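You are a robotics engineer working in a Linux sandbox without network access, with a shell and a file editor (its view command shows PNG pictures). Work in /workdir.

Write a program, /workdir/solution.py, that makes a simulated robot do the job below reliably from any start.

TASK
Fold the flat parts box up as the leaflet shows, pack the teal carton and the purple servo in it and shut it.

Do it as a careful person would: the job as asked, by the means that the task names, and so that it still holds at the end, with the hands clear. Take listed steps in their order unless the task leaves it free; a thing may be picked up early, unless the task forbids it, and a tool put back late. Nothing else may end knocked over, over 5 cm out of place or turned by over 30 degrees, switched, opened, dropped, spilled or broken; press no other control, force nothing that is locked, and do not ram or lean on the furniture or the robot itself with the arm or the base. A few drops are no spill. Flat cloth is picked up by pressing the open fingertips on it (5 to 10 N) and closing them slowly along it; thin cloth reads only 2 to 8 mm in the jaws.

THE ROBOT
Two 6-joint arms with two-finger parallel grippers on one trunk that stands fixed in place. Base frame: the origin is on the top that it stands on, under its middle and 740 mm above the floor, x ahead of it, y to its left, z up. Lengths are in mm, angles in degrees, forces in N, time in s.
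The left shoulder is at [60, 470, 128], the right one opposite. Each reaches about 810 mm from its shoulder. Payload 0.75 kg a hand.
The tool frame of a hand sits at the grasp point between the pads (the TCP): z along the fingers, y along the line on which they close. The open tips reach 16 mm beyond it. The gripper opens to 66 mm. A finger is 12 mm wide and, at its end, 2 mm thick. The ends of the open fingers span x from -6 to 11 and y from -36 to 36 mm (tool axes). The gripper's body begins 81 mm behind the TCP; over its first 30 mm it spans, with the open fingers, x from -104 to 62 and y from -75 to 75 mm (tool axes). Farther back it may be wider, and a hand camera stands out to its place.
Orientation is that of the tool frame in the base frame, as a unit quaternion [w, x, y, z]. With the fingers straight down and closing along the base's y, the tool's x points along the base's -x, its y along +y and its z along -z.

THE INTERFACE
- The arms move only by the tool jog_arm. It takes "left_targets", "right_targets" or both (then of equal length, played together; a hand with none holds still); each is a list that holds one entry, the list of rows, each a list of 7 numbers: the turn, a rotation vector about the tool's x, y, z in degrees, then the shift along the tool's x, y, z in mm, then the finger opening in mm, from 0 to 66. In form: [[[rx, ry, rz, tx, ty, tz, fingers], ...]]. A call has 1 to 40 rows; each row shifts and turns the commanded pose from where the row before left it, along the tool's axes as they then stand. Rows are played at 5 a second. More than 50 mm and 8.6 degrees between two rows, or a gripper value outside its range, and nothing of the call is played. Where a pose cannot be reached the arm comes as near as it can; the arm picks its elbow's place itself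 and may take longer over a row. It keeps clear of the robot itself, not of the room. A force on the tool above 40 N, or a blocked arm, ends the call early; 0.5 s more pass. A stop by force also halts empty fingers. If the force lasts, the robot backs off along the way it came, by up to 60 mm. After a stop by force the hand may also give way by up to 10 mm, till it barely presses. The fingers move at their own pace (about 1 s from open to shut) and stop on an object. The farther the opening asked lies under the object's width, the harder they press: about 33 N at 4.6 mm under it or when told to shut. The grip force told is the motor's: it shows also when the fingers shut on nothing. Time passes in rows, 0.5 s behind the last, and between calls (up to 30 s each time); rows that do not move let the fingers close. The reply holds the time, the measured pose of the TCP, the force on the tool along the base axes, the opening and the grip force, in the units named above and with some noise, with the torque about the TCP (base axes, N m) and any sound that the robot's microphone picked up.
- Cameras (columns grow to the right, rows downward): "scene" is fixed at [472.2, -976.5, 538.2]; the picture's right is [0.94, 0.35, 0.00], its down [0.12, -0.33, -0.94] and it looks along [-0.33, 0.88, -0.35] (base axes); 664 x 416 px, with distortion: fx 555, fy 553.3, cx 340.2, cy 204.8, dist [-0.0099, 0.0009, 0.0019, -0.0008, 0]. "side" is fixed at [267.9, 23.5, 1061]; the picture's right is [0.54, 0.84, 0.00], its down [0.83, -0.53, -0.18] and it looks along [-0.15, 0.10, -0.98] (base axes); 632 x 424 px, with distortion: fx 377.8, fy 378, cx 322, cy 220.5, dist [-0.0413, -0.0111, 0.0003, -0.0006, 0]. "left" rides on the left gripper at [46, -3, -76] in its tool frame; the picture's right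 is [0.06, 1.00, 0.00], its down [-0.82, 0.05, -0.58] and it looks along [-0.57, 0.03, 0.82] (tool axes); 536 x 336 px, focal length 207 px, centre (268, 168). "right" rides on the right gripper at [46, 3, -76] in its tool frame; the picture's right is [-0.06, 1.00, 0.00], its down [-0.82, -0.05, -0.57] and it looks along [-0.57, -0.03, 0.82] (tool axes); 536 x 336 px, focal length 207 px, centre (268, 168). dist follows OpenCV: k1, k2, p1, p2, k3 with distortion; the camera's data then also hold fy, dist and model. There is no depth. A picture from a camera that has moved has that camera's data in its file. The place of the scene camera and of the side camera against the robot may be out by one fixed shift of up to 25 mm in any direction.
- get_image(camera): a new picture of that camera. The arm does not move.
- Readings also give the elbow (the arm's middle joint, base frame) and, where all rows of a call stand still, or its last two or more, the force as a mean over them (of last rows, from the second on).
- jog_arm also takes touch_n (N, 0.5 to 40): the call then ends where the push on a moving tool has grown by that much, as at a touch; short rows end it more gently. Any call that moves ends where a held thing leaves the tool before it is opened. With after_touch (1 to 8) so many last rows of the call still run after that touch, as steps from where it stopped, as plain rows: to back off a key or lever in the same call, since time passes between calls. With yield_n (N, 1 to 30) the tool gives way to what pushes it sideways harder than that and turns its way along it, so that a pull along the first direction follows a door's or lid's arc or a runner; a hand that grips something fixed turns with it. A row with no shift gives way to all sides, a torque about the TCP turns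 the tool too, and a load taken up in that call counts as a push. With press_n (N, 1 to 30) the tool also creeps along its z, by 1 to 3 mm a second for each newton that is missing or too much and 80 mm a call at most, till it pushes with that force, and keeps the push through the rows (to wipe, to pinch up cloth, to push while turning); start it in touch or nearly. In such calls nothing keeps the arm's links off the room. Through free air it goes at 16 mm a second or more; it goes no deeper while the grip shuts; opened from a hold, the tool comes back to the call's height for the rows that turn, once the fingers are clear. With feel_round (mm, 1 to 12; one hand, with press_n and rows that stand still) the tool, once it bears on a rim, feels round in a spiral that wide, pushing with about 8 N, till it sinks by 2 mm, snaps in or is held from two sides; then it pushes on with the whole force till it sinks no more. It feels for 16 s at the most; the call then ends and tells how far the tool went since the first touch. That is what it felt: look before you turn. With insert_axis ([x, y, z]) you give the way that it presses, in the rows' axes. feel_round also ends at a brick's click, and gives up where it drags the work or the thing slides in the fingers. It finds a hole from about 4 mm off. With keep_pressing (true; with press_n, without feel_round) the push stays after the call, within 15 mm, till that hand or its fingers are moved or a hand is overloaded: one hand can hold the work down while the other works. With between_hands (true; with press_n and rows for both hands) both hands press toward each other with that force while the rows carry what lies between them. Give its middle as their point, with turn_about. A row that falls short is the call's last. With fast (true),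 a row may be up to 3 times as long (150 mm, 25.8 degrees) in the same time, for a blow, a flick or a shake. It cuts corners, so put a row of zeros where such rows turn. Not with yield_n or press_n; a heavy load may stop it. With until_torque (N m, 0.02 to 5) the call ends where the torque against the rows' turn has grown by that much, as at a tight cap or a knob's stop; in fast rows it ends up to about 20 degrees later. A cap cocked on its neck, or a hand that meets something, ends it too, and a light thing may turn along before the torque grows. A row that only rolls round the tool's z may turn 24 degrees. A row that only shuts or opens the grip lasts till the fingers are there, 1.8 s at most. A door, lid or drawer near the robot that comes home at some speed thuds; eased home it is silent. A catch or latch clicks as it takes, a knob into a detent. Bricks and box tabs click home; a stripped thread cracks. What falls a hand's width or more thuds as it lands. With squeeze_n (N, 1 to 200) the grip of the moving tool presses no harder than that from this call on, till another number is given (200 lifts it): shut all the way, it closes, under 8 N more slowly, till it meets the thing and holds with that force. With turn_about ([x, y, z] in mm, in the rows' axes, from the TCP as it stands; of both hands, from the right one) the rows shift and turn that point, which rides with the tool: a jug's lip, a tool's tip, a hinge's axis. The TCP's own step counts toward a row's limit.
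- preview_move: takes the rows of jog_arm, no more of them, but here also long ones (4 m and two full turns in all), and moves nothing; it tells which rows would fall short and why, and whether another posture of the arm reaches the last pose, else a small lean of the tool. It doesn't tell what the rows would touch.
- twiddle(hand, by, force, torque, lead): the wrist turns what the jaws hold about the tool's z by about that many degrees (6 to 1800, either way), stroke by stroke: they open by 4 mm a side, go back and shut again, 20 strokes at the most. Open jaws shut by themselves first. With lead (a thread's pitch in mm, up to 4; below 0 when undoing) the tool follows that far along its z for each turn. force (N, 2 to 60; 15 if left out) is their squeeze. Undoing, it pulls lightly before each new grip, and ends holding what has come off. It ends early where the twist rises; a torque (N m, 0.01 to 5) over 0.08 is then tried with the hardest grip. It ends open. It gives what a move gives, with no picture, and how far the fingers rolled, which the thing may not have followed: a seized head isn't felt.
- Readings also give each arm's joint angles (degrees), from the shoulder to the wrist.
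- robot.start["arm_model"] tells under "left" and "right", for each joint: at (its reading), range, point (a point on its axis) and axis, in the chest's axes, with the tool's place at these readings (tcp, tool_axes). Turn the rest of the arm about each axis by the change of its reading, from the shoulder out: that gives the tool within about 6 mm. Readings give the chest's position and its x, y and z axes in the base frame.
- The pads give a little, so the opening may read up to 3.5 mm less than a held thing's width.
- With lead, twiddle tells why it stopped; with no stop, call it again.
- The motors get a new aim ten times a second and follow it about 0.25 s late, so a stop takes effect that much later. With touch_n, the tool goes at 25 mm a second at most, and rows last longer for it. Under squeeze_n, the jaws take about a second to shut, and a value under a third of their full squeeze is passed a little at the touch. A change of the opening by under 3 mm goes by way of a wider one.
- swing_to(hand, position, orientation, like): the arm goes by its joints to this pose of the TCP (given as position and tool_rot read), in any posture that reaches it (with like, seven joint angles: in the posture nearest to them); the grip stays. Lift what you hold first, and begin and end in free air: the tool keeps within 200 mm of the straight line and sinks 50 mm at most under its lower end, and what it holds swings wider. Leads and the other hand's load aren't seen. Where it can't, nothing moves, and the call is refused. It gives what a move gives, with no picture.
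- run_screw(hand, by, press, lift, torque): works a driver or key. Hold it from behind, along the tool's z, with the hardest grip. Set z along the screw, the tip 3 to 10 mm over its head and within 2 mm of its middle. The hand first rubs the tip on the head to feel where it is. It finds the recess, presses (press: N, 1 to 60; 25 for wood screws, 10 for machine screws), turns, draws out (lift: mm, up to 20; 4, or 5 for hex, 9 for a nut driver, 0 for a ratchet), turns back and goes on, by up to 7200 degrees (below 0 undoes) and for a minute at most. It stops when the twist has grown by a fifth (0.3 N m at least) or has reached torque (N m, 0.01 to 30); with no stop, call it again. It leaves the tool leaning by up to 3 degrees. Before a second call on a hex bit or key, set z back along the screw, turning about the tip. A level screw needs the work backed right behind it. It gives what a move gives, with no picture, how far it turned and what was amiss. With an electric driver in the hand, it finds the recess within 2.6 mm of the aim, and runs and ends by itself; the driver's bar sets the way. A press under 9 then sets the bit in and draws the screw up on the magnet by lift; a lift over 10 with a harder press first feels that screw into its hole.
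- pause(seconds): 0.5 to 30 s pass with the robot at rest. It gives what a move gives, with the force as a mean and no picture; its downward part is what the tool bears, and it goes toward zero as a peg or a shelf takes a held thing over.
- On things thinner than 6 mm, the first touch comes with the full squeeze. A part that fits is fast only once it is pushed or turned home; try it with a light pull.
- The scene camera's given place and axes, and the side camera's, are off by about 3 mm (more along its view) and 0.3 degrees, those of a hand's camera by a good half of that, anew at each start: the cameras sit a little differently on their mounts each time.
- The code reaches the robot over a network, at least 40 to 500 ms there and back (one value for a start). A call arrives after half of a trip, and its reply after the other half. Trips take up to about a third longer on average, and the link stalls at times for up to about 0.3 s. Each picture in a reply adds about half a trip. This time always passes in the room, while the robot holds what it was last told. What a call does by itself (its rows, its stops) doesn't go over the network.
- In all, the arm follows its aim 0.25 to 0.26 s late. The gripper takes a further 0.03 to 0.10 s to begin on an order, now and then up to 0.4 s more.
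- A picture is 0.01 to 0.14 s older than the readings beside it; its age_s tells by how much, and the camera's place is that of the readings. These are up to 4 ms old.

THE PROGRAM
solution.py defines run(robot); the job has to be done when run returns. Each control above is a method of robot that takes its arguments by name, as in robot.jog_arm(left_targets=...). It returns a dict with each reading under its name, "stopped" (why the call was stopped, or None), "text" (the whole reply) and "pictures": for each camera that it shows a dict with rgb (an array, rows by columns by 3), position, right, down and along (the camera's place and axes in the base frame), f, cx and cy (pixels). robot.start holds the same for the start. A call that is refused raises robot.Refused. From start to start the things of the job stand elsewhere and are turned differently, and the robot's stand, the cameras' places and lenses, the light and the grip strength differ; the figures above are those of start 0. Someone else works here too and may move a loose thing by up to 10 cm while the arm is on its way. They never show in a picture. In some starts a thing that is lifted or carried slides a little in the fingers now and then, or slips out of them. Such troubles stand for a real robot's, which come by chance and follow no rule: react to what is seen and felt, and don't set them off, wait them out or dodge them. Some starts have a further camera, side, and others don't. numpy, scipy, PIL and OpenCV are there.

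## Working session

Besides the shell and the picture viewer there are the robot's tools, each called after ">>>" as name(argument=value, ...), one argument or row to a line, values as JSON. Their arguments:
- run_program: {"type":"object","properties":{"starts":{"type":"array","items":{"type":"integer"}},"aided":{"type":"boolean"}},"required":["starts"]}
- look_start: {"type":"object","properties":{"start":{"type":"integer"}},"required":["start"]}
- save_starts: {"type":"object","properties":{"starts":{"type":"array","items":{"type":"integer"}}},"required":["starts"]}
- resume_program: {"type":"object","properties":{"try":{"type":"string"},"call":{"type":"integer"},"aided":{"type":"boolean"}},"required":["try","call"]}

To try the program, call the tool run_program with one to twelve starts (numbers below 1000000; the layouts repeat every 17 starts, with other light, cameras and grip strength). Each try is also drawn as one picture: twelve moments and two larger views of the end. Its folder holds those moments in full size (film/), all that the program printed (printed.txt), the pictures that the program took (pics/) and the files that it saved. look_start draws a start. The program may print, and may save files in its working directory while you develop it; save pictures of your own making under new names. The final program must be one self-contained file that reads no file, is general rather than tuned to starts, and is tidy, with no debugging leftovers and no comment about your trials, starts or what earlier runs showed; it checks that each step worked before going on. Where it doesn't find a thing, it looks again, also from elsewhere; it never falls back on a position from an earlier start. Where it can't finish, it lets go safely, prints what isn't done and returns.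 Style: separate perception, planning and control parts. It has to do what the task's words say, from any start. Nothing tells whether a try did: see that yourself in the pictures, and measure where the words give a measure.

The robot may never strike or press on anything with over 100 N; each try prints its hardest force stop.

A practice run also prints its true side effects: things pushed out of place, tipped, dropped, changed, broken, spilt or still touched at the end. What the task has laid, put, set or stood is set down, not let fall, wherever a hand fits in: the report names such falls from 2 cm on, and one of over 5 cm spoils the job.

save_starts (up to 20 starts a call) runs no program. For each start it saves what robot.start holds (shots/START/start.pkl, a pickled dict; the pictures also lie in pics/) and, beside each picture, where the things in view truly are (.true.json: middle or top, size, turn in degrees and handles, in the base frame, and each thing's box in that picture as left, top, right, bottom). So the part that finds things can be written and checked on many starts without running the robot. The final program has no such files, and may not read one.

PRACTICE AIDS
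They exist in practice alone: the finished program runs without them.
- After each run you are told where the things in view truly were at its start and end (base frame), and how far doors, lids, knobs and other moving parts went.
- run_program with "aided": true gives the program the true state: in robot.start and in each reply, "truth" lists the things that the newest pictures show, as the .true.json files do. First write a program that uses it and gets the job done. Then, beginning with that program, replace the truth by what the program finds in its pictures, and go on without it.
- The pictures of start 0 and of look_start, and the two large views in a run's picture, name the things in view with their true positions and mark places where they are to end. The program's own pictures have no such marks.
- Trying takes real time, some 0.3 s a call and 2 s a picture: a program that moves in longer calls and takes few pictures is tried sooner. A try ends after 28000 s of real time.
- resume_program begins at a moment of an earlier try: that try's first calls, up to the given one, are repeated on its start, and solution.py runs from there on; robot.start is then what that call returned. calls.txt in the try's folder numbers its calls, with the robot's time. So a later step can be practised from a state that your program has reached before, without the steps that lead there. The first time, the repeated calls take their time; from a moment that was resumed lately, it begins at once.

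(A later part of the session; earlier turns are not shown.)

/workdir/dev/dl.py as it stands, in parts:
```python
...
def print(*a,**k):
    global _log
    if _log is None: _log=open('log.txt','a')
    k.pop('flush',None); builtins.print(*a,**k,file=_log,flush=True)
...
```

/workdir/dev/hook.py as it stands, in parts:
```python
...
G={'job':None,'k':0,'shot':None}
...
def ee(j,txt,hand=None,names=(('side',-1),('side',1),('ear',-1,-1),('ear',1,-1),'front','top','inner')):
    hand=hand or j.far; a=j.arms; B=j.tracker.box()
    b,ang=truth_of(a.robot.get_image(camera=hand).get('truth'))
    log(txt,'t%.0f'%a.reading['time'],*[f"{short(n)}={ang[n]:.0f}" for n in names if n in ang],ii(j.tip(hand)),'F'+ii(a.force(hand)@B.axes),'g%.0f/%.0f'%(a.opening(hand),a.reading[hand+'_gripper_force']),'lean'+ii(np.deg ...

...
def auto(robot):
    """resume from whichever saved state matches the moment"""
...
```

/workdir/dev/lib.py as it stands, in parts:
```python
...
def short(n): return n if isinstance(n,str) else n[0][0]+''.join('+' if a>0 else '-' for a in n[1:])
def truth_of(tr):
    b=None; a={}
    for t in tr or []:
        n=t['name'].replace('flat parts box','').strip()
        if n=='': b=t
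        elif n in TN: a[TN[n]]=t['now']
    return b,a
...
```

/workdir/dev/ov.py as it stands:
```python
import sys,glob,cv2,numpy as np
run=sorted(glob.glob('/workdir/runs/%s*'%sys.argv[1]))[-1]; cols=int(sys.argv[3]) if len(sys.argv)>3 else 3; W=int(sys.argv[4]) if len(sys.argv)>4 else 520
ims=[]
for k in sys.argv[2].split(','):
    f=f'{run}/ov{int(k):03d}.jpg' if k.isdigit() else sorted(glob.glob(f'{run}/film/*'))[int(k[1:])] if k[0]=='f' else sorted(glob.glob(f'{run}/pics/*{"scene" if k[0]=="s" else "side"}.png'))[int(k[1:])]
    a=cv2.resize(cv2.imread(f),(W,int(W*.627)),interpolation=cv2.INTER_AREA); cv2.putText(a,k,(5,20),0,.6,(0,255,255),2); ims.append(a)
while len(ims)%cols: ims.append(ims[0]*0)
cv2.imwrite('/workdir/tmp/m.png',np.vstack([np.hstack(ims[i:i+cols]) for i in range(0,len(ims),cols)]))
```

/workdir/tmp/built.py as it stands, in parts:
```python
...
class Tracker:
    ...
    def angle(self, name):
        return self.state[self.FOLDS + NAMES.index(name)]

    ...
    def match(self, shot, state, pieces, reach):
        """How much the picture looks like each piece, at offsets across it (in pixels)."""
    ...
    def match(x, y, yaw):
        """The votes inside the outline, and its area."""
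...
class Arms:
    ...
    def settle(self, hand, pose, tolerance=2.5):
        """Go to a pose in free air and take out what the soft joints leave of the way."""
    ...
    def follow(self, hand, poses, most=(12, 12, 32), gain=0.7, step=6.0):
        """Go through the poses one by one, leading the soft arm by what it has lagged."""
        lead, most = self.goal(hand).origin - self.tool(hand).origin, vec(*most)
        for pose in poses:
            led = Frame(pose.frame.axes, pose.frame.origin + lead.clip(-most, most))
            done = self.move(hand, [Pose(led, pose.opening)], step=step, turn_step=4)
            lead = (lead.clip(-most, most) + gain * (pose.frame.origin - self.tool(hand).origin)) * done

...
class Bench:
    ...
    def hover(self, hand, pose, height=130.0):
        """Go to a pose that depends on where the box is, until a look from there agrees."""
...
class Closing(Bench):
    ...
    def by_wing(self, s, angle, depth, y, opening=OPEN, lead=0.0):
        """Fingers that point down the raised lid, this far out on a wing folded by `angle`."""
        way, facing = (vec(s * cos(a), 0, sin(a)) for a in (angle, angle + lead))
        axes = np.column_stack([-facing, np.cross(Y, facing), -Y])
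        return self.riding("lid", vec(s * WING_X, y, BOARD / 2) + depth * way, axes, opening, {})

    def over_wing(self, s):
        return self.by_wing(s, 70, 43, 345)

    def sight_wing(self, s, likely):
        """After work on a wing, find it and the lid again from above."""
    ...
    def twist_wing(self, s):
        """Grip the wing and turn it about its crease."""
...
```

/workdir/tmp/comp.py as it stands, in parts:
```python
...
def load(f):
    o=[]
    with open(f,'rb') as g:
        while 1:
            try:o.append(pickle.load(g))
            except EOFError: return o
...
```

```bash
cd /workdir && W=170 dev/C 091_start129 fold_wings | sed -n '1,/== pack/p' | head -70
```

```text
# 091_start129
== fold_wings call 315 t489
 >twist_1991 t504 lid=50 flap=-32 w-=133 (-65 98 156) F(-3 -6 4) g2/33 lean(-1 4) T(176 -37 2 -180 0)
 choose [('(58 124)', '(49 27)'), ('(46 103)', '(48 42)'), ('(45 100)', '(52 38)')]
 C44r (166 -34 182) T(175 -37 180) back=42/49 lid=-99/27 w-=70/72
 !333 stopped in row 2 (right hand): the held thing left the tool;
 holds left 24 (-0 -7 30)
#336 hem_wing2005 N (-52 140 156) lag(-1 1 0) F(-2 0 1) g16 q(55 -13 115 12 66 -113) 
 >hem_wi2008 t531 lid=40 flap=-10 w-=144 (-52 140 156) F(-3 -1 0) g17/3 lean(1 13) T(167 -39 1 175 0)
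 choose [('(59 125)', '(43 32)'), ('(57 126)', '(41 39)'), ('(55 121)', '(59 18)')]
 C45r (160 -32 178) T(167 -39 175) back=42/43 lid=-99/32 w-=89/92
 L46r 56/140 (159 -31 178) T(167 -39 175) back=42/44 lid~33 flap=-10/3 w-~92
 >twist_1991 t554 lid=47 flap=-35 w+=128 (62 113 154) F(-1 -2 6) g2/33 lean(1 12) T(167 -39 1 175 0)
 choose [('(77 143)', '(38 40)'), ('(76 143)', '(35 44)'), ('(77 144)', '(40 37)')]
 C47r (158 -37 179) T(169 -39 177) back=36/38 lid=-99/40 w+=68/69
 >hem_wi2008 t576 lid=41 flap=-3 w+=160 (46 146 147) F(-0 -7 1) g19/1 lean(-0 12) T(170 -39 1 178 0)
 choose [('(81 174)', '(36 41)'), ('(81 175)', '(39 38)'), ('(80 176)', '(42 32)')]
 C48r (157 -37 180) T(170 -39 178) back=35/36 lid=-99/41 w+=94/96
 L49l 69/135 (167 -24 179) T(169 -31 178) back~36 lid=42/41 flap=-8/0 w-=89/91 w+=94/96
 choose [('(99 207)', '(35 42)')]
 C50l (167 -25 179) T(169 -31 178) back=-99/35 lid=42/42 w-=89/86 w+=94/93
 L51l 57/127 (167 -25 179) T(169 -31 178) flap=-8/2 w-=89/87[9] w+=94/92[7]
 >survey2050 t596 lid=42 flap=-8 w-=89 w+=94 (-7 -36 205) F(3 -8 -2) g66/0 lean(1 -37) T(169 -31 2 178 0)
== pack call 373 t596
```

```bash
cd /workdir && W=170 dev/C 091_start129 pack | grep "==\|>\|!\|SNAG\| C" | sed 's/lean([-0-9]* /L/' | head -64
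```

```text
== pack call 373 t596
== bend_flap call 415 t651
 >back_u2100 t663 back=40 lid=41 flap=-8 w-=89 w+=94 (-0 150 44) F(3 7 1) g43/0 L51) T(169 -35 2 178 0)
 >twist_2135 t672 back=41 lid=41 flap=-8 w-=89 w+=94 (-2 160 206) F(5 -20 -5) g66/0 L-39) T(169 -35 2 178 0)
 >twist_2138 t674 back=33 lid=54 flap=42 w-=89 w+=94 (-2 133 198) F(-6 22 4) g2/33 L-37) T(164 -30 2 180 0)
 >twist_2142 t681 back=29 lid=38 flap=124 w-=89 w+=94 (-4 167 177) F(4 -18 7) g2/33 L-79) T(162 -15 4 -180 2)
== lower_lid call 445 t698
 >right_2195 t708 back=75 lid=49 w-=88 w+=94 (-0 95 64) F(2 9 1) g43/0 L51) T(150 -26 2 -180 0)
 !455 stopped in row 14 (right hand): the force on the tool change
 !456 stopped in row 4 (right hand): the force on the tool changed
 !457 stopped in row 5 (right hand): the force on the tool changed
 >right_2200 t714 back=91 lid=38 w-=83 w+=94 (-6 72 64) F(0 -1 0) g43/0 L51) T(153 -19 2 -178 0)
 >right_2213 t720 back=85 lid=43 flap=63 w-=82 w+=94 (6 69 71) F(2 6 3) g64/0 L39) T(148 2 2 180 0)
 C63l (147 7 179) T(148 3 180) back=85/88 lid=43/40 flap=63/62
 >lid_st2230 t721 back=85 lid=43 flap=63 w-=82 w+=94 (5 -115 155) F(-0 2 -7) g66/0 L-35) T(148 3 2 180 0)
 C65l (146 9 180) T(148 3 180) back=-99/45 lid=46/46 w-=82/78 w+=94/99
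 >survey2050 t734 lid=46 flap=63 w-=82 w+=94 (0 -34 206) F(2 -8 -2) g66/0 L-37) T(148 3 2 180 0)
 >fetch_1835 t744 back=50 lid=46 flap=63 (1 -83 26) F(1 -8 1) g9/33 L4) T(149 7 2 -180 0)
 C69l (170 -23 181) T(171 -30 -180) back=50/46 lid=46/47 w-=82/80 w+=94/98
 >survey2050 t756 lid=46 flap=63 w-=82 w+=94 (-1 -31 207) F(3 -9 -2) g66/0 L-37) T(171 -30 2 -180 0)
 >back_u2100 t766 back=50 lid=46 flap=63 w-=82 w+=94 (0 138 52) F(3 6 2) g43/0 L51) T(171 -30 2 -180 0)
 >right_2195 t775 back=78 lid=48 w-=82 w+=94 (-0 94 63) F(2 10 2) g43/0 L51) T(172 -24 2 179 0)
 !513 stopped in row 14 (right hand): the force on the tool change
 !514 stopped in row 5 (right hand): the force on the tool changed
 !515 stopped in row 4 (right hand): the force on the tool changed
 >right_2200 t782 back=91 lid=38 flap=63 w+=94 (-7 73 64) F(-1 0 1) g43/0 L51) T(176 -16 2 -179 0)
 >right_2213 t788 back=82 lid=45 flap=63 w+=94 (6 71 73) F(1 7 3) g64/0 L39) T(173 7 2 178 0)
 C73l (171 12 178) T(173 7 178) back=82/87 lid=45/40 flap=63/62
 >lid_st2230 t790 back=82 lid=45 flap=63 w-=80 w+=94 (1 -118 153) F(-0 2 -8) g66/0 L-35) T(173 7 2 178 0)
 C75l (172 12 178) T(173 8 178) back=-99/46 lid=46/47 w-=80/75 w+=94/99
 >survey2050 t802 lid=46 flap=63 w-=80 w+=94 (-1 -35 207) F(4 -6 -1) g66/0 L-37) T(173 8 2 178 0)
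 >fetch_1835 t812 back=50 lid=46 flap=63 (0 -80 31) F(0 -1 5) g9/33 L4) T(174 3 2 178 0)
 C79l (175 -24 180) T(177 -30 -179) back=50/48 lid=46/48 w-=80/81 w+=94/93
 >survey2050 t824 lid=46 flap=63 w-=80 w+=94 (3 -32 207) F(3 -8 -2) g66/0 L-37) T(177 -30 2 -179 0)
 >back_u2100 t834 back=53 lid=46 flap=63 w-=80 w+=94 (1 134 53) F(3 7 2) g43/0 L51) T(177 -30 2 -179 0)
 >right_2195 t843 back=78 lid=47 w+=94 (-1 95 63) F(3 8 3) g43/0 L51) T(178 -26 2 -180 0)
 !572 stopped in row 11 (right hand): the force on the tool change
 !573 stopped in row 5 (right hand): the force on the tool changed
 !574 stopped in row 5 (right hand): the force on the tool changed
 >right_2200 t849 back=91 lid=38 flap=63 w+=94 (-4 77 64) F(1 -1 0) g44/1 L51) T(181 -20 2 -179 0)
 >right_2213 t856 back=85 lid=43 flap=63 w+=94 (3 73 74) F(4 7 2) g64/0 L39) T(182 0 2 179 0)
 C83l (179 4 179) T(182 0 179) back=85/88 lid=43/40 flap=63/62
 >lid_st2230 t857 back=85 lid=43 flap=63 w-=80 w+=94 (5 -122 153) F(-1 1 -6) g66/0 L-35) T(182 0 2 179 0)
```

```bash
cd /workdir && cat dev/hook.py | head -150
```

```text
exec(open('/workdir/dev/lib.py').read())
import builtins,copy
_lf=open('log.txt','a')
def log(*a): builtins.print(*a,file=_lf,flush=True)
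def ii(v): return '('+' '.join('%.0f'%a for a in v)+')'
class Counter:
    def __init__(s,r,n=0): s.r=r; s.n=n; s.last=None; s.Refused=r.Refused; s.start=r.start
    def __getattr__(s,k):
        f=getattr(s.r,k)
        def g(**kw):
            s.n+=1; s.last=f(**kw)
            if s.last.get('stopped'): log(f'   !{s.n}',s.last['stopped'][:60])
            for l in s.last['text'].split('\n'):
                if any(w in l.lower() for w in('sound','click','heard','thud')): log('   SOUND',l[:100])
            return s.last
        return g
G={'job':None,'k':0,'shot':None}
_move=Arms.move
def move(self,hand,poses,**kw):
    ok=_move(self,hand,poses,**kw); r=self.reading; j=G['job']
    fr=sys._getframe(1)
    while fr.f_code.co_name in("press","follow","travel","settle","carry"): fr=fr.f_back
    who=fr.f_code.co_name+str(fr.f_lineno)
    extra=[l[:110] for l in r['text'].split('\n') if not l.startswith(('time','left_','right_','chest','left joints','right joints','stopped in','stops so far'))]
    quiet=G.get('quiet') or fr.f_code.co_name in('travel','settle','lift','hold')+G.get('mute',())
    if not quiet or not ok or extra:
        B=j.tracker.box(); lag=(tool_frame(r,hand).origin-self.aim[hand].origin)@B.axes
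        log(f"#{self.robot.n} {who} {'N' if hand==j.near else 'F'} {ii(j.tip(hand))} lag{ii(lag)} F{ii(self.force(hand)@B.axes)} g{self.opening(hand):.0f}", '' if ok else 'q'+ii(np.array(r[hand+'_joint angles'])[[0,1,3,4,5,6]]),(r['stopped'] or '')[:70],*extra)
    if not ok:
        G['fails']=G.get('fails',0)+1
        if G['fails']>G.get('maxfails',1): raise RuntimeError('dev: too many failed moves')
    return ok
Arms.move=move
_shot=Arms.shot
def shot(self,hand):
    s=_shot(self,hand); G['k']+=1; r=self.robot.last; s.truth=r.get('truth'); s.k=G['k']
    pickle.dump(dict(cam=hand,pic=r['pictures'][hand],truth=s.truth,r={k:v for k,v in self.reading.items() if k not in('pictures','text')},prior=(self.tracker.state.copy(),self.tracker.covariance.copy()),votes=copy.deepcopy(self.tracker.votes),cov=list(self.tracker.covered),me=list(self.mount_errors[hand])),open(f"shot{G['k']:03d}.pkl",'wb'))
    return s
Arms.shot=shot
_correct=Tracker.correct
def correct(self,s,*a,**k):
    before=self.state.copy(); opened=list(self.votes); ok=_correct(self,s,*a,**k); b,ang=truth_of(s.truth); st=self.state
    cv2.imwrite(f"ov{s.k:03d}.jpg",overlay(self,s))
    if G.get('cheat',0)>1 and b and norm(st[:2]-b['centre'][:2])>8: log('  CHEATPOS',ii(st[[0,1,5]])); self.state[:2]=b['centre'][:2]; self.state[self.ERROR[s.hand][:3]]=before[self.ERROR[s.hand][:3]]
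    old=G.setdefault('ang',{}); txt=[]
    for n in NAMES[1:]:
        e=self.angle(n); t=ang.get(n)
        if t is None:
            if abs(e-old.get(n,0))>2.5: txt.append(f"{short(n)}~{e:.0f}"); old[n]=e
        elif abs(t-old.get(n,0))>2.5 or abs(t-e)>4 or n in opened:
            txt.append(f"{short(n)}={t:.0f}/{e:.0f}"+(f"[{self.margins.get(n,0):.0f}]" if n in opened else '')); old[n]=t
        if t is not None:
            G.setdefault('true',{})[n]=t
            if G.get('cheat') and n not in self.votes and abs(t-e)>G.get('tol',6): self.assume([18+NAMES.index(n)],t,2)
    if not(G.get('quiet') and ok and not txt): log(f"  L{s.k}{s.hand[0]} {'' if ok else 'LOST'} {self.quality[0]:.0f}/{self.quality[1]} {ii(st[[0,1,5]])}",('T'+ii([*b['centre'][:2],b['yaw']])+(f" tilt{b['tilt']}" if b['tilt'] else '')) if b else '',*txt)
    return ok
Tracker.correct=correct
def peek(j,*cams):
    for c in cams:
        r=j.arms.robot.get_image(camera=c); b,ang=truth_of(r.get('truth'))
        log('  peek',c,b and (ii([*b['centre'],b['yaw']]),b['tilt']),*[f"{short(n)}={t:.0f}" for n,t in ang.items() if abs(t)>1])
def begin(robot,resume=None):
    if resume:
        d=pickle.load(open(glob.glob('/workdir/runs/'+resume[0]+'*')[0]+f'/state_{resume[1]}.pkl','rb'))
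        c=Counter(robot,d['n']); r=c.pause(seconds=.5); j=Job(c,r); j.__dict__.update(d['job']); j.sightings={a:Sighting(*b) for a,b in j.sightings.items()}; j.tracker.covered=d.get('cov',[])
        j.tracker.state,j.tracker.covariance=d['T']; j.arms.asked=d['asked']; j.arms.mount_errors=d['me']; j.arms.pressing=d.get('pressing',{j.far:25})
        for h in HANDS:
            j.arms.aim[h]=Frame(*d['aim'][h]); off=j.arms.aim[h].relative(tool_frame(r,h))
            if norm(off.origin)>14 or norm(rotation_vector(off.axes))>4: log('reaim',h,ii(off.origin),ii(rotation_vector(off.axes))); j.arms.aim[h]=tool_frame(r,h)
    else:
        c=Counter(robot); j=Job(c,robot.start)
    G['job']=j; return j
def from_truth(j):
    b,_=truth_of(j.arms.robot.start['truth']); j.tracker.place_box(*b['centre'][:2],b['yaw'],4,2)
    j.lane=np.sign(b['centre'][1]); j.near,j.far=HANDS if j.lane>0 else HANDS[::-1]
    g=j.arms.goal(j.far); j.arms.move(j.far,[Pose(Frame(g.axes,vec(220,-j.lane*260,220)))],free=True)
def stages(j,*names):
    for n in names:
        a=j.arms; log(f"== {n} call {a.robot.n} t{a.reading['time']:.0f}")
        pickle.dump(dict(sig=(a.reading['time'],list(a.reading['left_position'])+list(a.reading['right_position'])),n=a.robot.n,job={k:({a:tuple(b) for a,b in v.items()} if k=='sightings' else v) for k,v in j.__dict__.items() if k not in('arms','tracker')},T=(j.tracker.state,j.tracker.covariance),cov=j.tracker.covered,asked=a.asked,me=a.mount_errors,pressing=a.pressing,aim={h:tuple(a.aim[h]) for h in HANDS}),open(f'state_{n}.pkl','wb'))
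        if n=='end': break
        try: getattr(j,n)()
        except Unfinished as e: log('UNFINISHED',e); break

_measure=Job.measure
def measure(self,hand,name,*a,**k):
    e=_measure(self,hand,name,*a,**k); t=G.get('true',{}).get(name)
    if G.get('cheat') and t is not None and abs(t-e)>6:
        log('  CHEAT',short(name),round(e),t); self.tracker.expect(name,t,2); e=t
    return e
Job.measure=measure

def true_angle(j,name,cam='scene'):
    r=j.arms.robot.get_image(camera=cam); return truth_of(r.get('truth'))[1].get(name)

def dev(self,hand): now(self,hand)
Job.dev=dev

_pick=Job.pick_up_edge
def pick(self,*a,**k):
    r=_pick(self,*a,**k); log(f'  picked {r:.0f}'); return r
Job.pick_up_edge=pick

def resync(j):
    A={}; B=None
    for c in('scene','left','right'):
        b,ang=truth_of(j.arms.robot.get_image(camera=c).get('truth')); A.update(ang); B=b or B
    j.tracker.place_box(*B['centre'][:2],B['yaw'],3,1)
    for n,t in A.items(): j.tracker.assume([18+NAMES.index(n)],t,2)
    G['ang']=dict(A); G['nowang']=dict(A)
    log('  resync',ii([*B['centre'],B['yaw']]),*[f"{short(n)}={t:.0f}" for n,t in A.items() if abs(t)>1])
def now(j,cam='scene'):
    b,ang=truth_of(j.arms.robot.get_image(camera=cam).get('truth')); old=G.setdefault('nowang',{})
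    log('  now',b and 'T'+ii([*b['centre'],b['yaw'],b['tilt']]),*[f"{short(n)}={t:.0f}" for n,t in ang.items() if abs(t-old.get(n,0))>1.5]); old.update(ang)
    return b,ang
def reaim(j):
    for h in HANDS: j.arms.aim[h]=tool_frame(j.arms.reading,h)
def ee(j,txt,hand=None,names=(('side',-1),('side',1),('ear',-1,-1),('ear',1,-1),'front','top','inner')):
    hand=hand or j.far; a=j.arms; B=j.tracker.box()
    b,ang=truth_of(a.robot.get_image(camera=hand).get('truth'))
    log(txt,'t%.0f'%a.reading['time'],*[f"{short(n)}={ang[n]:.0f}" for n in names if n in ang],ii(j.tip(hand)),'F'+ii(a.force(hand)@B.axes),'g%.0f/%.0f'%(a.opening(hand),a.reading[hand+'_gripper_force']),'lean'+ii(np.degrees(np.arcsin(-(B.axes.T@a.tool(hand).axes[:,2])[:2]))),b and 'T'+ii([*b['centre'],b['yaw'],b['tilt']]))

def true_item(shot,item):
    return [ii([*t['centre'],t['yaw'],t['tilt']]) for t in (shot.truth or []) if t['name']==item.name]
def dev(self,hand):
    fr=sys._getframe(1); n=fr.f_code.co_name
    names=('back','lid','flap',('wing',-1),('wing',1)) if n in vars(Closing) else (('side',-1),('side',1),('ear',-1,-1),('ear',1,-1),'front','top','inner') if n!='fold_ear' else (('side',fr.f_locals['s']),fr.f_locals['name'])
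    ee(self,'  >'+n[:6]+str(fr.f_lineno),hand,names if n not in('raise_front_wall','close_double_wall','tip_inner_wall','seat_tabs') or G.get('allnames') else names[4:])
Job.dev=dev
ALL=['survey','clear_work_place','fold_sides','fold_back_ears','fold_front_ears','fold_front','advance','tuck_inner_wall','tip_tray','raise_back_wall','fold_wings','pack','bend_flap','lower_lid','tuck_flap','shut_lid']
def span(a='survey',b='shut_lid'): return ALL[ALL.index(a):ALL.index(b)+1]+['end']
def true_box():
    b,_=truth_of(G['job'].arms.robot.last.get('truth')); return b and 'T'+ii([*b['centre'][:2],b['yaw']])
def auto(robot):
    """resume from whichever saved state matches the moment"""
    best=None
    for f in glob.glob('/workdir/runs/*/state_*.pkl'):
        if int(f.split('/')[3][:3])<66: continue
        d=pickle.load(open(f,'rb'))
        if 'sig' in d: e=abs(d['sig'][0]-robot.start['time'])/20+norm(np.subtract(d['sig'][1],robot.start['left_position']+robot.start['right_position']))
        else: e=10+sum(norm(d['aim'][h][1]-robot.start[h+'_position']) for h in HANDS)
        if best is None or e<best[0]: best=(e,f)
    log('auto',best); p=best[1].split('/'); st=p[4][6:-4]
    return begin(robot,(p[3],st)),st

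_choose=Tracker.choose
def choose(self,s,guesses,**kw):
    names=list(guesses[0])+list(self.votes); _choose(self,s,guesses,**kw); b,ang=truth_of(s.truth); cv2.imwrite(f"ov{s.k:03d}.jpg",overlay(self,s))
    log(f"  C{s.k}{s.hand[0]}",ii(self.state[[0,1,5]]),('T'+ii([*b['centre'][:2],b['yaw']])) if b else '',*[f"{short(n)}={ang.get(n,-99):.0f}/{self.angle(n):.0f}" for n in names])
Tracker.choose=choose
```

```bash
cd /workdir && python3 dev/ov.py 091_start129 63,65 2 620 && grep -n "right_2195\|right_2200" runs/091_start129/log.txt | cut -c1-220 | head -3
```

```text
147:  >right_2195 t708 back=75 lid=49 w-=88 w+=94 (-0 95 64) F(2 9 1) g43/0 lean(0 51) T(150 -26 2 -180 0)
154:  >right_2200 t714 back=91 lid=38 w-=83 w+=94 (-6 72 64) F(0 -1 0) g43/0 lean(1 51) T(153 -19 2 -178 0)
175:  >right_2195 t775 back=78 lid=48 w-=82 w+=94 (-0 94 63) F(2 10 2) g43/0 lean(-0 51) T(172 -24 2 179 0)
```

View /workdir/tmp/m.png

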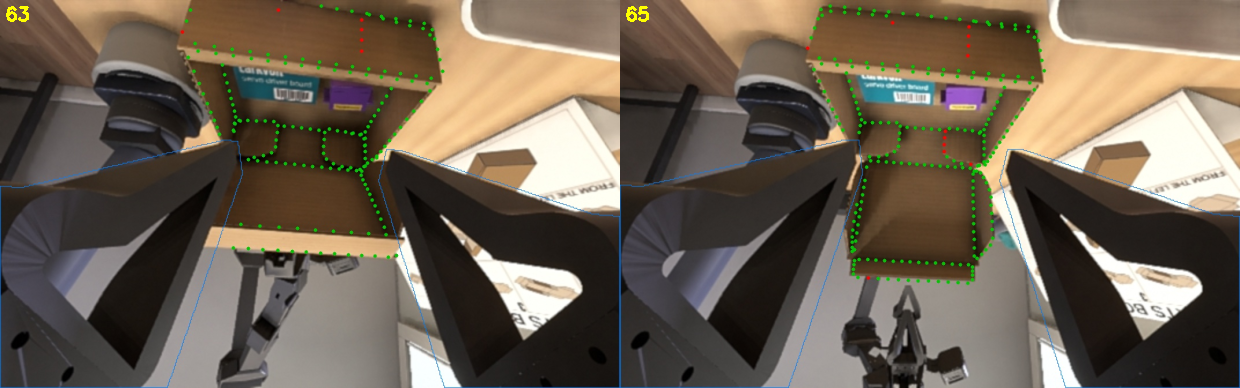

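```bash
cd /workdir && cat > tmp/sides.py <<'E'
exec(open('/workdir/dev/lib.py').read())
import re
for r in sorted(glob.glob('/workdir/runs/08[4-7]*')+glob.glob('/workdir/runs/091*')):
    txt=open(r+'/log.txt').read()
    if '== lower_lid' not in txt: continue
    pre=txt.split('== bend_flap')[0]
    k=int(re.findall(r' [LC](\d+)[lr] ',pre)[-1])
    A={}
    for i in range(k-12,k+1):
        try: d=pickle.load(open(f'{r}/shot{i:03d}.pkl','rb'))
        except: continue
        A.update(truth_of(d['truth'])[1])
    post=txt.split('== lower_lid')[1]
    L=re.findall(r'>right_\d+ t\d+ (back=\d+ lid=\d+)',post)[:3]
    print(r[14:],' '.join(f"{short(n)}={A.get(n,-99):.0f}" for n in (('side',-1),('side',1),('ear',-1,1),('ear',1,1),('wing',-1),('wing',1))),L[1:])
E
python3 tmp/sides.py
```

```text
084_start100 s-=91 s+=89 e-+=94 e++=89 w-=92 w+=94 []
084_start102 s-=89 s+=91 e-+=93 e++=88 w-=95 w+=92 []
084_start103 s-=91 s+=90 e-+=91 e++=92 w-=94 w+=98 []
084_start109 s-=91 s+=90 e-+=90 e++=91 w-=94 w+=91 []
084_start111 s-=91 s+=89 e-+=89 e++=85 w-=94 w+=94 []
084_start86 s-=91 s+=90 e-+=92 e++=91 w-=92 w+=92 []
084_start94 s-=91 s+=89 e-+=88 e++=89 w-=92 w+=92 []
085_start102 s-=89 s+=91 e-+=91 e++=88 w-=95 w+=94 []
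085_start109 s-=91 s+=90 e-+=89 e++=91 w-=94 w+=99 []
085_start110 s-=91 s+=89 e-+=90 e++=86 w-=92 w+=91 []
085_start113 s-=91 s+=89 e-+=91 e++=90 w-=94 w+=97 []
085_start116 s-=89 s+=91 e-+=93 e++=89 w-=93 w+=96 []
085_start94 s-=91 s+=89 e-+=90 e++=89 w-=97 w+=95 []
086_start109 s-=91 s+=91 e-+=89 e++=89 w-=95 w+=89 ['back=90 lid=57', 'back=90 lid=60']
086_start112 s-=91 s+=89 e-+=91 e++=96 w-=92 w+=93 ['back=91 lid=54', 'back=84 lid=61']
086_start113 s-=91 s+=89 e-+=90 e++=90 w-=92 w+=96 ['back=90 lid=53', 'back=90 lid=53']
086_start114 s-=91 s+=89 e-+=88 e++=87 w-=95 w+=96 ['back=85 lid=53', 'back=88 lid=58']
086_start117 s-=91 s+=89 e-+=94 e++=88 w-=93 w+=95 ['back=91 lid=69', 'back=91 lid=74']
086_start118 s-=91 s+=89 e-+=88 e++=84 w-=93 w+=94 ['back=90 lid=65', 'back=85 lid=66']
086_start119 s-=89 s+=91 e-+=92 e++=88 w-=92 w+=94 ['back=91 lid=60', 'back=84 lid=61']
086_start120 s-=91 s+=90 e-+=90 e++=94 w-=98 w+=95 ['back=91 lid=48', 'back=89 lid=59']
087_start121 s-=91 s+=90 e-+=89 e++=86 w-=95 w+=96 ['back=86 lid=55', 'back=91 lid=59']
087_start123 s-=91 s+=89 e-+=89 e++=87 w-=92 w+=95 ['back=90 lid=61', 'back=84 lid=62']
087_start124 s-=90 s+=90 e-+=90 e++=87 w-=95 w+=98 ['back=90 lid=64', 'back=86 lid=64']
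087_start125 s-=90 s+=91 e-+=86 e++=88 w-=94 w+=98 ['back=90 lid=62', 'back=88 lid=65']
087_start126 s-=91 s+=90 e-+=90 e++=92 w-=94 w+=94 ['back=91 lid=60', 'back=89 lid=59']
087_start128 s-=91 s+=89 e-+=90 e++=86 w-=95 w+=98 ['back=90 lid=61', 'back=86 lid=61']
087_start130 s-=91 s+=89 e-+=91 e++=88 w-=96 w+=86 ['back=90 lid=60', 'back=90 lid=59']
091_start127 s-=91 s+=90 e-+=90 e++=87 w-=93 w+=97 ['back=86 lid=67', 'back=84 lid=64']
091_start129 s-=91 s+=90 e-+=90 e++=94 w-=89 w+=94 ['back=91 lid=38', 'back=85 lid=43']
091_start131 s-=91 s+=89 e-+=87 e++=85 w-=93 w+=92 ['back=90 lid=64', 'back=88 lid=61']
091_start133 s-=89 s+=91 e-+=91 e++=89 w-=96 w+=97 ['back=90 lid=66', 'back=90 lid=65']
091_start134 s-=91 s+=89 e-+=92 e++=89 w-=93 w+=94 ['back=91 lid=54', 'back=83 lid=60']
091_start135 s-=91 s+=89 e-+=89 e++=86 w-=94 w+=93 ['back=0 lid=13', 'back=1 lid=14']
091_start136 s-=89 s+=91 e-+=97 e++=88 w-=95 w+=98 ['back=91 lid=65', 'back=88 lid=64']
```

```bash
cd /workdir && cat > tmp/hems.py <<'E'
import re,glob,sys
pat=sys.argv[1:]
for r in sorted(sum((glob.glob('/workdir/runs/'+p+'*') for p in pat),[])):
    txt=open(r+'/log.txt').read()
    if '== fold_wings' not in txt: continue
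    t=txt.split('== fold_wings')[1].split('== pack')[0]
    out=[]
    for l in t.split('\n'):
        if '>twist' in l: out.append('T')
        elif '>hem' in l: out.append('H'+''.join(re.findall(r'w[-+]=(\d+)',l)[-1:])+re.findall(r' (g\d+/\d+)',l)[0])
        elif l.startswith('   !'): out.append('!left' if 'left the tool' in l else '!F')
        elif re.match(r'  C\d+',l) and len(re.findall(r'w[-+]=',l))==1 and out and out[-1]!='T': out.append('>'+re.findall(r'w[-+]=(\S+)',l)[0])
        elif '>survey' in l: out.append('S'+','.join(re.findall(r'w[-+]=(\d+)',l)))
        elif '>steer' in l and (not out or out[-1]!='R'): out.append('R')
        elif '>fetch' in l: out.append('fetch')
    print(r[14:17],r[23:],*out)
E
python3 tmp/hems.py 085 086 087 091
```

```text
085 102 T !left !left H148g17/13 >86/86 H166g13/2 >95/93 T H164g15/2 >94/94 S95,94
085 109 T H167g13/2 >95/93 T !left !left H111g16/2 >77/78 !left H117g14/1 >78/81 S94,78 fetch S94,78 !left H159g11/4 >99/102 S94,99
085 110 T H162g15/2 >93/93 T H127g16/3 >74/72 H162g13/2 >91/93 S92,91 fetch S92,91
085 112 T !left H161g15/2 >93/94 T !left H138g16/4 >80/78 H164g13/3 >94/92 S93,94 R S86,94
085 113 T !left H160g15/2 >94/94 T !left H165g14/3 >98/96 S94,97
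085 116 T !left H157g19/3 >93/93 T H164g12/3 >96/93 S93,96
085 94 T !left !left !left H165g18/4 >98/98 T H164g15/2 >95/96 S97,95
086 109 T H172g14/2 >96/93 T !left H128g15/2 >76/82 H136g14/6 >76/82 S95,76 fetch S95,76 !left H150g14/1 >89/90 S95,89
086 112 T H132g16/6 >76/76 H165g14/1 >96/93 T H127g15/1 >72/74 !left H115g13/0 >78/80 S96,78 fetch S96,78 !left H139g13/3 >80/84 H162g12/3 >93/100 S96,93 R S92,93 fetch S92,93
086 113 T !left H156g16/2 >92/96 T !left H163g15/2 >96/98 S92,96
086 114 T H165g16/2 >95/93 T H162g17/2 >96/98 S95,96
086 117 T H164g15/2 >93/93 T H160g18/2 >95/92 S93,95
086 118 R T !left !left H157g15/3 >93/92 T H160g19/1 >94/98 S93,94
086 119 T H163g15/1 >92/93 T H130g16/5 >75/92 S92,75 H166g13/2 >95/93 S92,94 fetch S92,94
086 120 T H129g16/7 >75/78 !left H160g16/2 >98/96 T !left !left H122g16/3 >75/80 !left H127g13/2 >78/86 S98,78 fetch S98,78 !left H163g13/5 >95/96 S98,95
087 121 T H167g19/3 >95/94 T H166g15/2 >96/93 S95,96
087 122 T !left H160g16/2 >92/93 T H162g16/2 >95/96 S92,95
087 123 T !left H162g15/2 >92/94 T H162g14/2 >95/93 S92,95
087 124 T H166g14/2 >95/96 T !left H161g18/2 >98/93 S95,98
087 125 T H166g13/2 >95/100 T !left H163g15/2 >98/90 S94,98
087 126 T !left H161g16/3 >94/99 T !left H110g16/4 >71/74 !left !left H159g14/2 >94/99 S94,94 fetch S94,94
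087 128 T H167g16/3 >95/96 T H126g15/4 >72/69 H164g16/1 >98/96 S95,98
087 130 T !left H165g18/3 >96/96 T !left H136g17/2 >84/87 S96,84 fetch S96,84 !left !left !left !left H139g12/6 >86/90 S96,86
091 127 T !left H159g16/2 >93/96 T H166g15/2 >97/93 S93,97
091 129 T !left H144g17/3 >89/92 T H160g19/1 >94/96 S89,94
091 131 T !left H163g15/2 >93/92 T !left !left !left H79g15/0 >76/81 !left H159g14/3 >92/96 S93,92 fetch S93,92
091 132
091 133 T !left H126g16/2 >76/88 T !left !left H163g19/2 >97/94 S76,97 H142g14/3 >79/78 !left H130g12/3 >82/81 S82,97 fetch S82,97 H167g12/1 >96/99 S96,97
091 134 T H164g14/2 >93/94 T H168g13/2 >94/93 S93,94
091 135 T H165g15/2 >94/94 T H163g15/2 >93/93 S94,93
091 136 T H167g13/2 >96/94 T H67g15/0 >67/64 H67g13/0 >67/66 S95,67 R !left !left !left H142g14/4 >83/76 H172g10/4 >98/96 S95,98
```

```bash
cd /workdir && cat tmp/full.py; W=170 dev/C 087_start130 fold_wings | sed -n '1,/== pack/p' | grep -v choose | head -60
```

```text
exec(open('/workdir/dev/hook.py').read())
def run(robot):
    G['maxfails']=30; G['quiet']=1
    j=begin(robot)
    stages(j,*span()); peek(j,'scene')
# 087_start130
== fold_wings call 395 t578
 >twist_1959 t594 lid=45 flap=-30 w-=131 (-63 102 156) F(-1 -4 4) g2/33 lean(-1 6) T(174 -38 2 -178 0)
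 C57r (176 -31 181) T(173 -38 -179) back=42/41 lid=-99/41 w-=70/66
 !413 stopped in row 2 (right hand): the held thing left the tool;
 holds left 24 (3 -10 29)
#416 hem_wing1973 N (-49 130 153) lag(0 -2 0) F(2 3 1) g16 q(59 -4 107 4 72 -106) 
 >hem_wi1976 t622 lid=50 flap=-1 w-=165 (-49 130 153) F(5 5 -1) g18/3 lean(-0 6) T(172 -37 1 -179 0)
 C58r (176 -32 181) T(172 -37 -179) back=37/39 lid=-99/38 w-=96/96
 L59r 86/176 (175 -33 181) T(172 -37 -179) back=37/39 lid~40 flap=2/3 w-~94
 >twist_1959 t645 lid=49 flap=-33 w+=130 (65 115 149) F(0 5 4) g2/33 lean(1 10) T(172 -37 1 -179 0)
 C60r (176 -33 183) T(174 -37 -177) back=36/37 lid=-99/39 w+=69/66
 !441 stopped in row 1 (right hand): the held thing left the tool;
 holds left 24 (4 -11 30)
#444 hem_wing1975 N (51 149 148) lag(3 -1 -0) F(2 -1 3) g17 q(72 -21 125 7 62 57) 
 >hem_wi1976 t670 lid=48 flap=-2 w+=136 (51 149 148) F(2 -1 3) g17/2 lean(-1 14) T(185 -35 1 -170 0)
 C61r (181 -32 189) T(185 -35 -170) back=37/40 lid=-99/37 w+=84/87
 L62l 67/133 (181 -21 190) T(181 -28 -170) flap=-3/4 w+=84/87
 C63l (181 -22 190) T(181 -28 -170) back=-99/40 lid=41/37 w-=96/94 w+=84/81
 L64l 70/148 (181 -22 190) T(181 -28 -170) flap=-3/3 w+=84/81[3]
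 >survey2018 t689 lid=41 flap=-3 w-=96 w+=84 (-1 -37 205) F(-0 -10 -2) g66/0 lean(-2 -36) T(181 -28 2 -170 0)
 L65l 31/62 (183 -22 190) T(181 -28 -170) flap=-3/3
 >fetch_1803 t698 back=38 lid=40 flap=-3 (-1 -83 26) F(1 2 4) g8/33 lean(-0 5) T(180 -22 2 -170 0)
 L66l 65/126 (165 -18 180) T(171 -27 -178) flap=-3/3
 C67l (165 -18 180) T(171 -27 -178) back=-99/39 lid=40/37 w-=96/93 w+=84/84
 L68l 67/145 (168 -19 182) T(171 -27 -178) flap=-3/3 w+=84/84[5]
 >survey2018 t709 lid=40 flap=-3 w-=96 w+=84 (1 -36 210) F(2 -10 -4) g66/0 lean(-3 -36) T(171 -27 2 -178 0)
 L69l 35/67 (170 -21 182) T(171 -27 -178) flap=-3/3
 holds left 24 (0 -8 30)
 L70r 83/174 (168 -20 181) T(171 -26 -178) lid~37 flap=-3/6
 !488 stopped in row 2 (right hand): the held thing left the tool;
 !489 stopped in row 3 (right hand): the held thing left the tool;
#489 press_anew925 F (-1 -14 7) lag(0 0 0) F(1 -6 -1) g45 q(77 29 89 -2 53 78) stopped in row 3 (right hand): the held thing left the tool; the comma
 !490 stopped in row 2 (right hand): the held thing left the tool;
#490 keep_pressing912 F (-2 -14 7) lag(0 0 0) F(0 -4 0) g45 q(77 29 89 -2 53 78) stopped in row 2 (right hand): the held thing left the tool; the comma
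 !491 stopped in row 3 (right hand): the held thing left the tool;
#491 keep_pressing914 F (-2 -15 7) lag(0 0 0) F(2 -9 -0) g45 q(77 29 89 -2 53 78) stopped in row 3 (right hand): the held thing left the tool; the comma
 holds left 18.0 (-1 1 22)
#492 hem_wing1973 N (52 149 148) lag(3 1 -0) F(1 2 1) g12 q(77 -18 122 4 63 62) 
 >hem_wi1976 t742 lid=48 flap=-4 w+=139 (52 149 148) F(0 -2 5) g12/6 lean(-1 13) T(184 -24 2 -173 0)
 C71r (179 -20 186) T(184 -24 -173) back=36/35 lid=-99/43 w+=86/90
 L72l 63/122 (175 -9 186) T(182 -18 -173) top=83/80 inner=96/100 lid=41/43 flap=-4/6
 C73l (175 -9 186) T(182 -18 -173) back=-99/35 lid=41/43 w-=96/93 w+=86/86
 L74l 65/142 (178 -9 187) T(182 -18 -173) flap=-4/6 w+=86/86[4]
 >survey2018 t762 lid=41 flap=-4 w-=96 w+=86 (2 -43 208) F(0 -9 -4) g66/0 lean(-0 -41) T(182 -18 2 -173 0)
== pack call 505 t762
```

```bash
cd /workdir && grep -n "wing\|WING\|BOARD =" src/b_model.py; cat > tmp/hems2.py <<'E'
import re,glob,sys,numpy as np
pat=sys.argv[1:]
for r in sorted(sum((glob.glob('/workdir/runs/'+p+'*') for p in pat),[])):
    txt=open(r+'/log.txt').read()
    if '== fold_wings' not in txt: continue
    t=txt.split('== fold_wings')[1].split('== pack')[0]
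    last=None; stops=0
    for l in t.split('\n'):
        m=re.match(r'  [CL]\d+[lr] .*?\(([-\d ]+)\) T\(([-\d ]+)\)(.*)',l)
        if m: last=(np.array(m[1].split(),float),np.array(m[2].split(),float),m[3]); stops=0
        if l.startswith('   !'): stops+=1
        if '>hem' in l:
            T=np.array(re.findall(r'T\(([-\d ]+)\)',l)[0].split(),float)[[0,1,3]]
            tip=np.array(re.findall(r'\d \(([-\d ]+)\)',l)[0].split(),float)
            def lat(b): a=np.radians(b[2]); return b[0]-140*np.sin(a)
            sgn=np.sign(tip[0])*np.sign(np.cos(np.radians(T[2])))
            w=re.findall(r'w[-+]=(\d+)',l)
            w=int(w[-1]) if w else -1
            print(r[14:17],r[23:],'s%+d'%np.sign(tip[0]),'w',w,'stops',stops,'dragged %.0f'%(-(lat(T)-lat(last[1]))*sgn),'yawerr %.0f'%((last[0][2]-last[1][2]+180)%360-180),tip,re.findall(r'lid=\d+',l),' '.join(re.findall(r'(?:back|lid)[=~]\S+',last[2])))
E
python3 tmp/hems2.py 086 087 091 | sort -k5 -n | awk 'NR<=24 || NR%4==0'
```

```text
8:BOARD = 3.0
11:LID_Y, FLAP_Y, FLAP_EDGE, WING_X = 139.5, 292.3, 341.0, 86.0
35:    panels["lid"] = across("back", 1, LID_Y, FLAP_Y, (WING_X, WING_X), ())
38:        wing = [(WING_X, 144), (104, 152), (123, 174), (136, 200), (136, 266), (WING_X, 284)]
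39:        panels["wing", s] = Panel("lid", s * X, WING_X, [(s * x, y) for x, y in wing], range(5))
091 136 s+1 w 67 stops 0 dragged -0 yawerr -1 [ 49. 136. 147.] ['lid=38'] back=18/35 lid=38/48
091 136 s+1 w 67 stops 0 dragged -0 yawerr -2 [ 50. 122. 154.] ['lid=38'] back=46/43 lid=-99/45
091 131 s+1 w 79 stops 3 dragged 42 yawerr -2 [ 61. 124. 153.] ['lid=48'] back=44/42 lid=-99/45
087 126 s+1 w 110 stops 1 dragged 33 yawerr 1 [ 62. 135. 147.] ['lid=48'] back=36/34 lid=-99/50
086 112 s+1 w 115 stops 1 dragged 32 yawerr 3 [ 54. 140. 151.] ['lid=38'] lid~41
086 120 s+1 w 122 stops 2 dragged 34 yawerr 0 [ 53. 141. 153.] ['lid=46'] back=40/43 lid=39/35
087 128 s+1 w 126 stops 0 dragged 36 yawerr -2 [ 55. 125. 149.] ['lid=54'] back=37/37 lid=-99/52
091 133 s-1 w 126 stops 1 dragged 28 yawerr -3 [-55. 140. 156.] ['lid=45'] back=46/48 lid=-99/29
086 112 s+1 w 127 stops 0 dragged 34 yawerr 2 [ 51. 152. 147.] ['lid=42'] back=38/37 lid=-99/38
086 120 s+1 w 127 stops 1 dragged 29 yawerr 0 [ 53. 130. 156.] ['lid=44'] 
086 109 s+1 w 128 stops 1 dragged 27 yawerr 2 [ 58. 131. 154.] ['lid=47'] back=41/43 lid=-99/39
086 120 s-1 w 129 stops 0 dragged 33 yawerr 0 [-56. 132. 151.] ['lid=48'] back=44/40 lid=-99/44
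086 119 s+1 w 130 stops 0 dragged 34 yawerr 1 [ 58. 120. 150.] ['lid=55'] back=37/38 lid=-99/54
091 133 s-1 w 130 stops 1 dragged 30 yawerr 0 [-55. 125. 155.] ['lid=44'] lid~40
086 112 s-1 w 132 stops 0 dragged 34 yawerr 2 [-53. 148. 148.] ['lid=45'] back=42/39 lid=-99/37
086 109 s+1 w 136 stops 0 dragged 28 yawerr 2 [ 50. 137. 153.] ['lid=50'] back=40/42 lid~38
087 130 s+1 w 136 stops 1 dragged 28 yawerr 0 [ 51. 149. 148.] ['lid=48'] back=36/37 lid=-99/39
086 112 s+1 w 139 stops 1 dragged 26 yawerr 1 [ 53. 139. 153.] ['lid=47'] 
087 130 s+1 w 139 stops 4 dragged 25 yawerr -1 [ 52. 149. 148.] ['lid=48'] lid~37
091 133 s-1 w 142 stops 0 dragged 39 yawerr -1 [-49. 139. 155.] ['lid=49'] lid~33
091 136 s+1 w 142 stops 3 dragged 10 yawerr 1 [ 62. 120. 157.] ['lid=52'] lid~38
091 129 s-1 w 144 stops 1 dragged 20 yawerr 2 [-52. 140. 156.] ['lid=40'] back=42/49 lid=-99/27
086 109 s+1 w 150 stops 1 dragged 17 yawerr 2 [ 50. 138. 152.] ['lid=44'] 
086 113 s-1 w 156 stops 1 dragged 4 yawerr -1 [-51. 123. 153.] ['lid=47'] back=39/42 lid=-99/44
091 131 s+1 w 159 stops 1 dragged 14 yawerr -3 [ 44. 121. 153.] ['lid=54'] back=44/45 lid~44
087 122 s-1 w 160 stops 1 dragged 1 yawerr 1 [-49. 126. 153.] ['lid=47'] back=40/42 lid=-99/44
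086 112 s+1 w 162 stops 0 dragged 0 yawerr 0 [ 49. 139. 155.] ['lid=42'] back=43/49 lid~29
087 123 s-1 w 162 stops 1 dragged 1 yawerr -2 [-47. 128. 152.] ['lid=47'] back=38/41 lid=-99/44
087 125 s+1 w 163 stops 1 dragged -0 yawerr -1 [ 48. 126. 145.] ['lid=64'] back=36/31 lid=-99/56
086 117 s-1 w 164 stops 0 dragged -0 yawerr -4 [-47. 139. 152.] ['lid=49'] back=38/42 lid=-99/36
086 114 s-1 w 165 stops 0 dragged 1 yawerr -3 [-48. 102. 164.] ['lid=48'] back=46/59 lid=-99/32
087 121 s+1 w 166 stops 0 dragged 0 yawerr 1 [ 46. 127. 151.] ['lid=48'] back=38/39 lid=-99/48
087 121 s-1 w 167 stops 0 dragged 1 yawerr -2 [-46. 115. 158.] ['lid=47'] back=45/49 lid=-99/40
091 134 s+1 w 168 stops 0 dragged 1 yawerr 0 [ 46. 126. 148.] ['lid=53'] back=37/37 lid=-99/51
```

```bash
cd /workdir && grep "== fold_wings" runs/086_start112/log.txt runs/086_start120/log.txt runs/091_start133/log.txt; ls tmp/*.py | head -50; cat > solution.py <<'E'
exec(open('/workdir/dev/hook.py').read())
def hem_wing(self, s, gap):
        hand, arms = self.near, self.arms
        start = np.clip(self.tracker.angle(("wing", s)), 65, 90)

        def jaws(angle, depth, opening=OPEN, y=252):
            return self.by_wing(s, 90 + angle / 2, depth, y, opening)
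        mv=arms.move
        def move(h,p,**k):
            r=mv(h,p,**k)
            if h==hand: ee(self,'   h',hand,('back','lid',('wing',s)))
            return r
        arms.settle(hand, jaws(start, -22, y=352), tolerance=4)
        arms.move=move
        arms.move(hand, [jaws(start, -22, y=300), jaws(start, -14)], step=15)
        arms.move(hand, [jaws(start, 6)], step=15)
        arms.follow(hand, [jaws(start + 10, 22), jaws(105, 29, 56), jaws(125, 33, 40), jaws(145, 35, 27),
                           jaws(160, 36, gap)], most=(10, 6, 10))
        arms.move(hand, [Pose(None, gap)] + [STILL] * 12)
        del arms.move
        arms.move(hand, [jaws(135, 32, 44), STILL, jaws(105, 20), jaws(90, -10), jaws(90, -16, y=350)], step=15)
        self.sight_wing(s, 94)
def run(robot):
    G['maxfails']=30; G['quiet']=1
    j,st=auto(robot)
    for s in (-1,1):
        j.hover(j.near, lambda: j.over_wing(s), height=280)
        j.twist_wing(s)
        hem_wing(j,s,15)
E
```

```text
runs/086_start112/log.txt:== fold_wings call 305 t493
runs/086_start120/log.txt:== fold_wings call 438 t650
runs/091_start133/log.txt:== fold_wings call 339 t591
tmp/bench.py
tmp/bk.py
tmp/built.py
tmp/ch.py
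tmp/ch2.py
tmp/comp.py
tmp/cs.py
tmp/e1.py
tmp/e2.py
tmp/e3.py
tmp/e4.py
tmp/final.py
tmp/final_083.py
tmp/full.py
tmp/hems.py
tmp/hems2.py
tmp/it0.py
tmp/it1.py
tmp/lay.py
tmp/lay2.py
tmp/m2.py
tmp/mv.py
tmp/old_pinch.py
tmp/rect.py
tmp/ref.py
tmp/ref2.py
tmp/sh.py
tmp/sh2.py
tmp/sides.py
tmp/sw.py
tmp/t1.py
tmp/t2.py
tmp/tips.py
tmp/tr.py
tmp/v.py
tmp/w2.py
tmp/w3.py
tmp/w4.py
tmp/wv.py
```

>>> resume_program(
  try="086_start112",
  call=305,
  aided=true,
)

```text
start 112: the program ran to its end; ended at 592 s after 68 calls; force stops 3, the hardest at 49 N; side effects: post box is still touched; picture: runs/092_start112/film.png
truly, at the start (base frame, mm): flat parts box middle [100.0, -156.0, 2.0], turned -177.0 degrees; teal carton middle [80.0, 209.0, 8.0], turned -31.0 degrees; flat parts box inside top [100.0, -157.0, 3.0], turned -177.0 degrees; purple servo middle [123.0, 84.0, 10.0], turned -149.0 degrees; red t-shirt middle [337.0, 247.0, 40.0]; box leaflet middle [481.0, -187.0, 133.0], turned -102.0 degrees; white basket middle [325.0, 265.0, 30.0], turned -90.0 degrees; flat parts box left side middle [220.0, -150.0, 2.0], turned to 0.0 degrees (shut 90.0, open 0.0); flat parts box left back ear middle [225.0, -258.0, 2.0], turned to 0.0 degrees (shut 90.0, open 0.0); flat parts box left front ear middle [216.0, -43.0, 2.0], turned to -0.0 degrees (shut 90.0, open 0.0); flat parts box left lid wing middle [219.0, -370.0, 2.0], turned to 0.0 degrees (shut 90.0, open 0.0); flat parts box back wall middle [105.0, -266.0, 2.0], turned to -0.0 degrees (shut 90.0, open 0.0); flat parts box inner wall middle [92.0, 19.0, 2.0], turned to -0.0 degrees (shut 90.0, open 0.0); flat parts box wall top middle [94.0, -13.0, 2.0], turned to -0.0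 degrees (shut 90.0, open 0.0); flat parts box front wall middle [95.0, -45.0, 2.0], turned to -0.0 degrees (shut 90.0, open 0.0); flat parts box lid middle [109.0, -372.0, 2.0], turned to 0.0 degrees (shut 90.0, open 0.0)
truly, at the end (base frame, mm): flat parts box middle [173.0, -38.0, 1.0], turned -178.0 degrees; teal carton middle [80.0, 209.0, 8.0], turned -31.0 degrees; flat parts box inside top [173.0, -40.0, 3.0], turned -178.0 degrees; purple servo middle [17.0, 302.0, 10.0], turned 98.0 degrees; flat parts box inner wall middle [171.0, 36.0, 32.0], turned to 97.7 degrees (shut 90.0, open 0.0); flat parts box front wall middle [171.0, 43.0, 31.0], turned to 89.6 degrees (shut 90.0, open 0.0); flat parts box wall top middle [171.0, 40.0, 60.0], turned to 81.5 degrees (shut 90.0, open 0.0); flat parts box left front ear middle [232.0, 42.0, 30.0], turned to 89.6 degrees (shut 90.0, open 0.0); flat parts box left side middle [264.0, -36.0, 31.0], turned to 91.2 degrees (shut 90.0, open 0.0); flat parts box right front ear middle [108.0, 38.0, 31.0], turned to 89.6 degrees (shut 90.0, open 0.0); flat parts box right side middle [81.0, -41.0, 31.0], turned to 88.9 degrees (shut 90.0, open 0.0); flat parts box left back ear middle [237.0, -115.0, 30.0], turned to 89.9 degrees (shut 90.0, open 0.0); flat parts box right back ear middle [113.0, -116.0, 31.0], turned to 94.5 degrees (shut 90.0, open 0.0); flat parts box back wall middle [177.0, -145.0, 17.0], turned to 31.1 degrees (shut 90.0, open 0.0); flat parts box lid flap middle [180.0, -242.0, 193.0], turned to -4.9 degrees (shut 90.0, open 0.0); flat parts box right lid wing middle [91.0, -184.0, 114.0], turned to 91.7 degrees (shut 90.0, open 0.0)
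truly, parts that move: flat parts box left side turns from 90 (shut) to 0 (open) degrees: 0 at the start, 0 to 161.7 on the way, 91.2 at the end; flat parts box left back ear turns from 90 (shut) to 0 (open) degrees: 0 at the start, -78.8 to 163.9 on the way, 89.9 at the end; flat parts box left front ear turns from 90 (shut) to 0 (open) degrees: -0 at the start, -78.8 to 154 on the way, 89.6 at the end; flat parts box left lid wing turns from 90 (shut) to 0 (open) degrees: 0 at the start, 0 to 161.3 on the way, 94.7 at the end; flat parts box back wall turns from 90 (shut) to 0 (open) degrees: -0 at the start, -3.2 to 90.4 on the way, 31.1 at the end; flat parts box inner wall turns from 90 (shut) to 0 (open) degrees: -0 at the start, -0 to 107.9 on the way, 97.7 at the end; flat parts box wall top turns from 90 (shut) to 0 (open) degrees: -0 at the start, -0 to 96.8 on the way, 81.5 at the end; flat parts box front wall turns from 90 (shut) to 0 (open) degrees: -0 at the start, -0 to 90.5 on the way, 89.6 at the end
```

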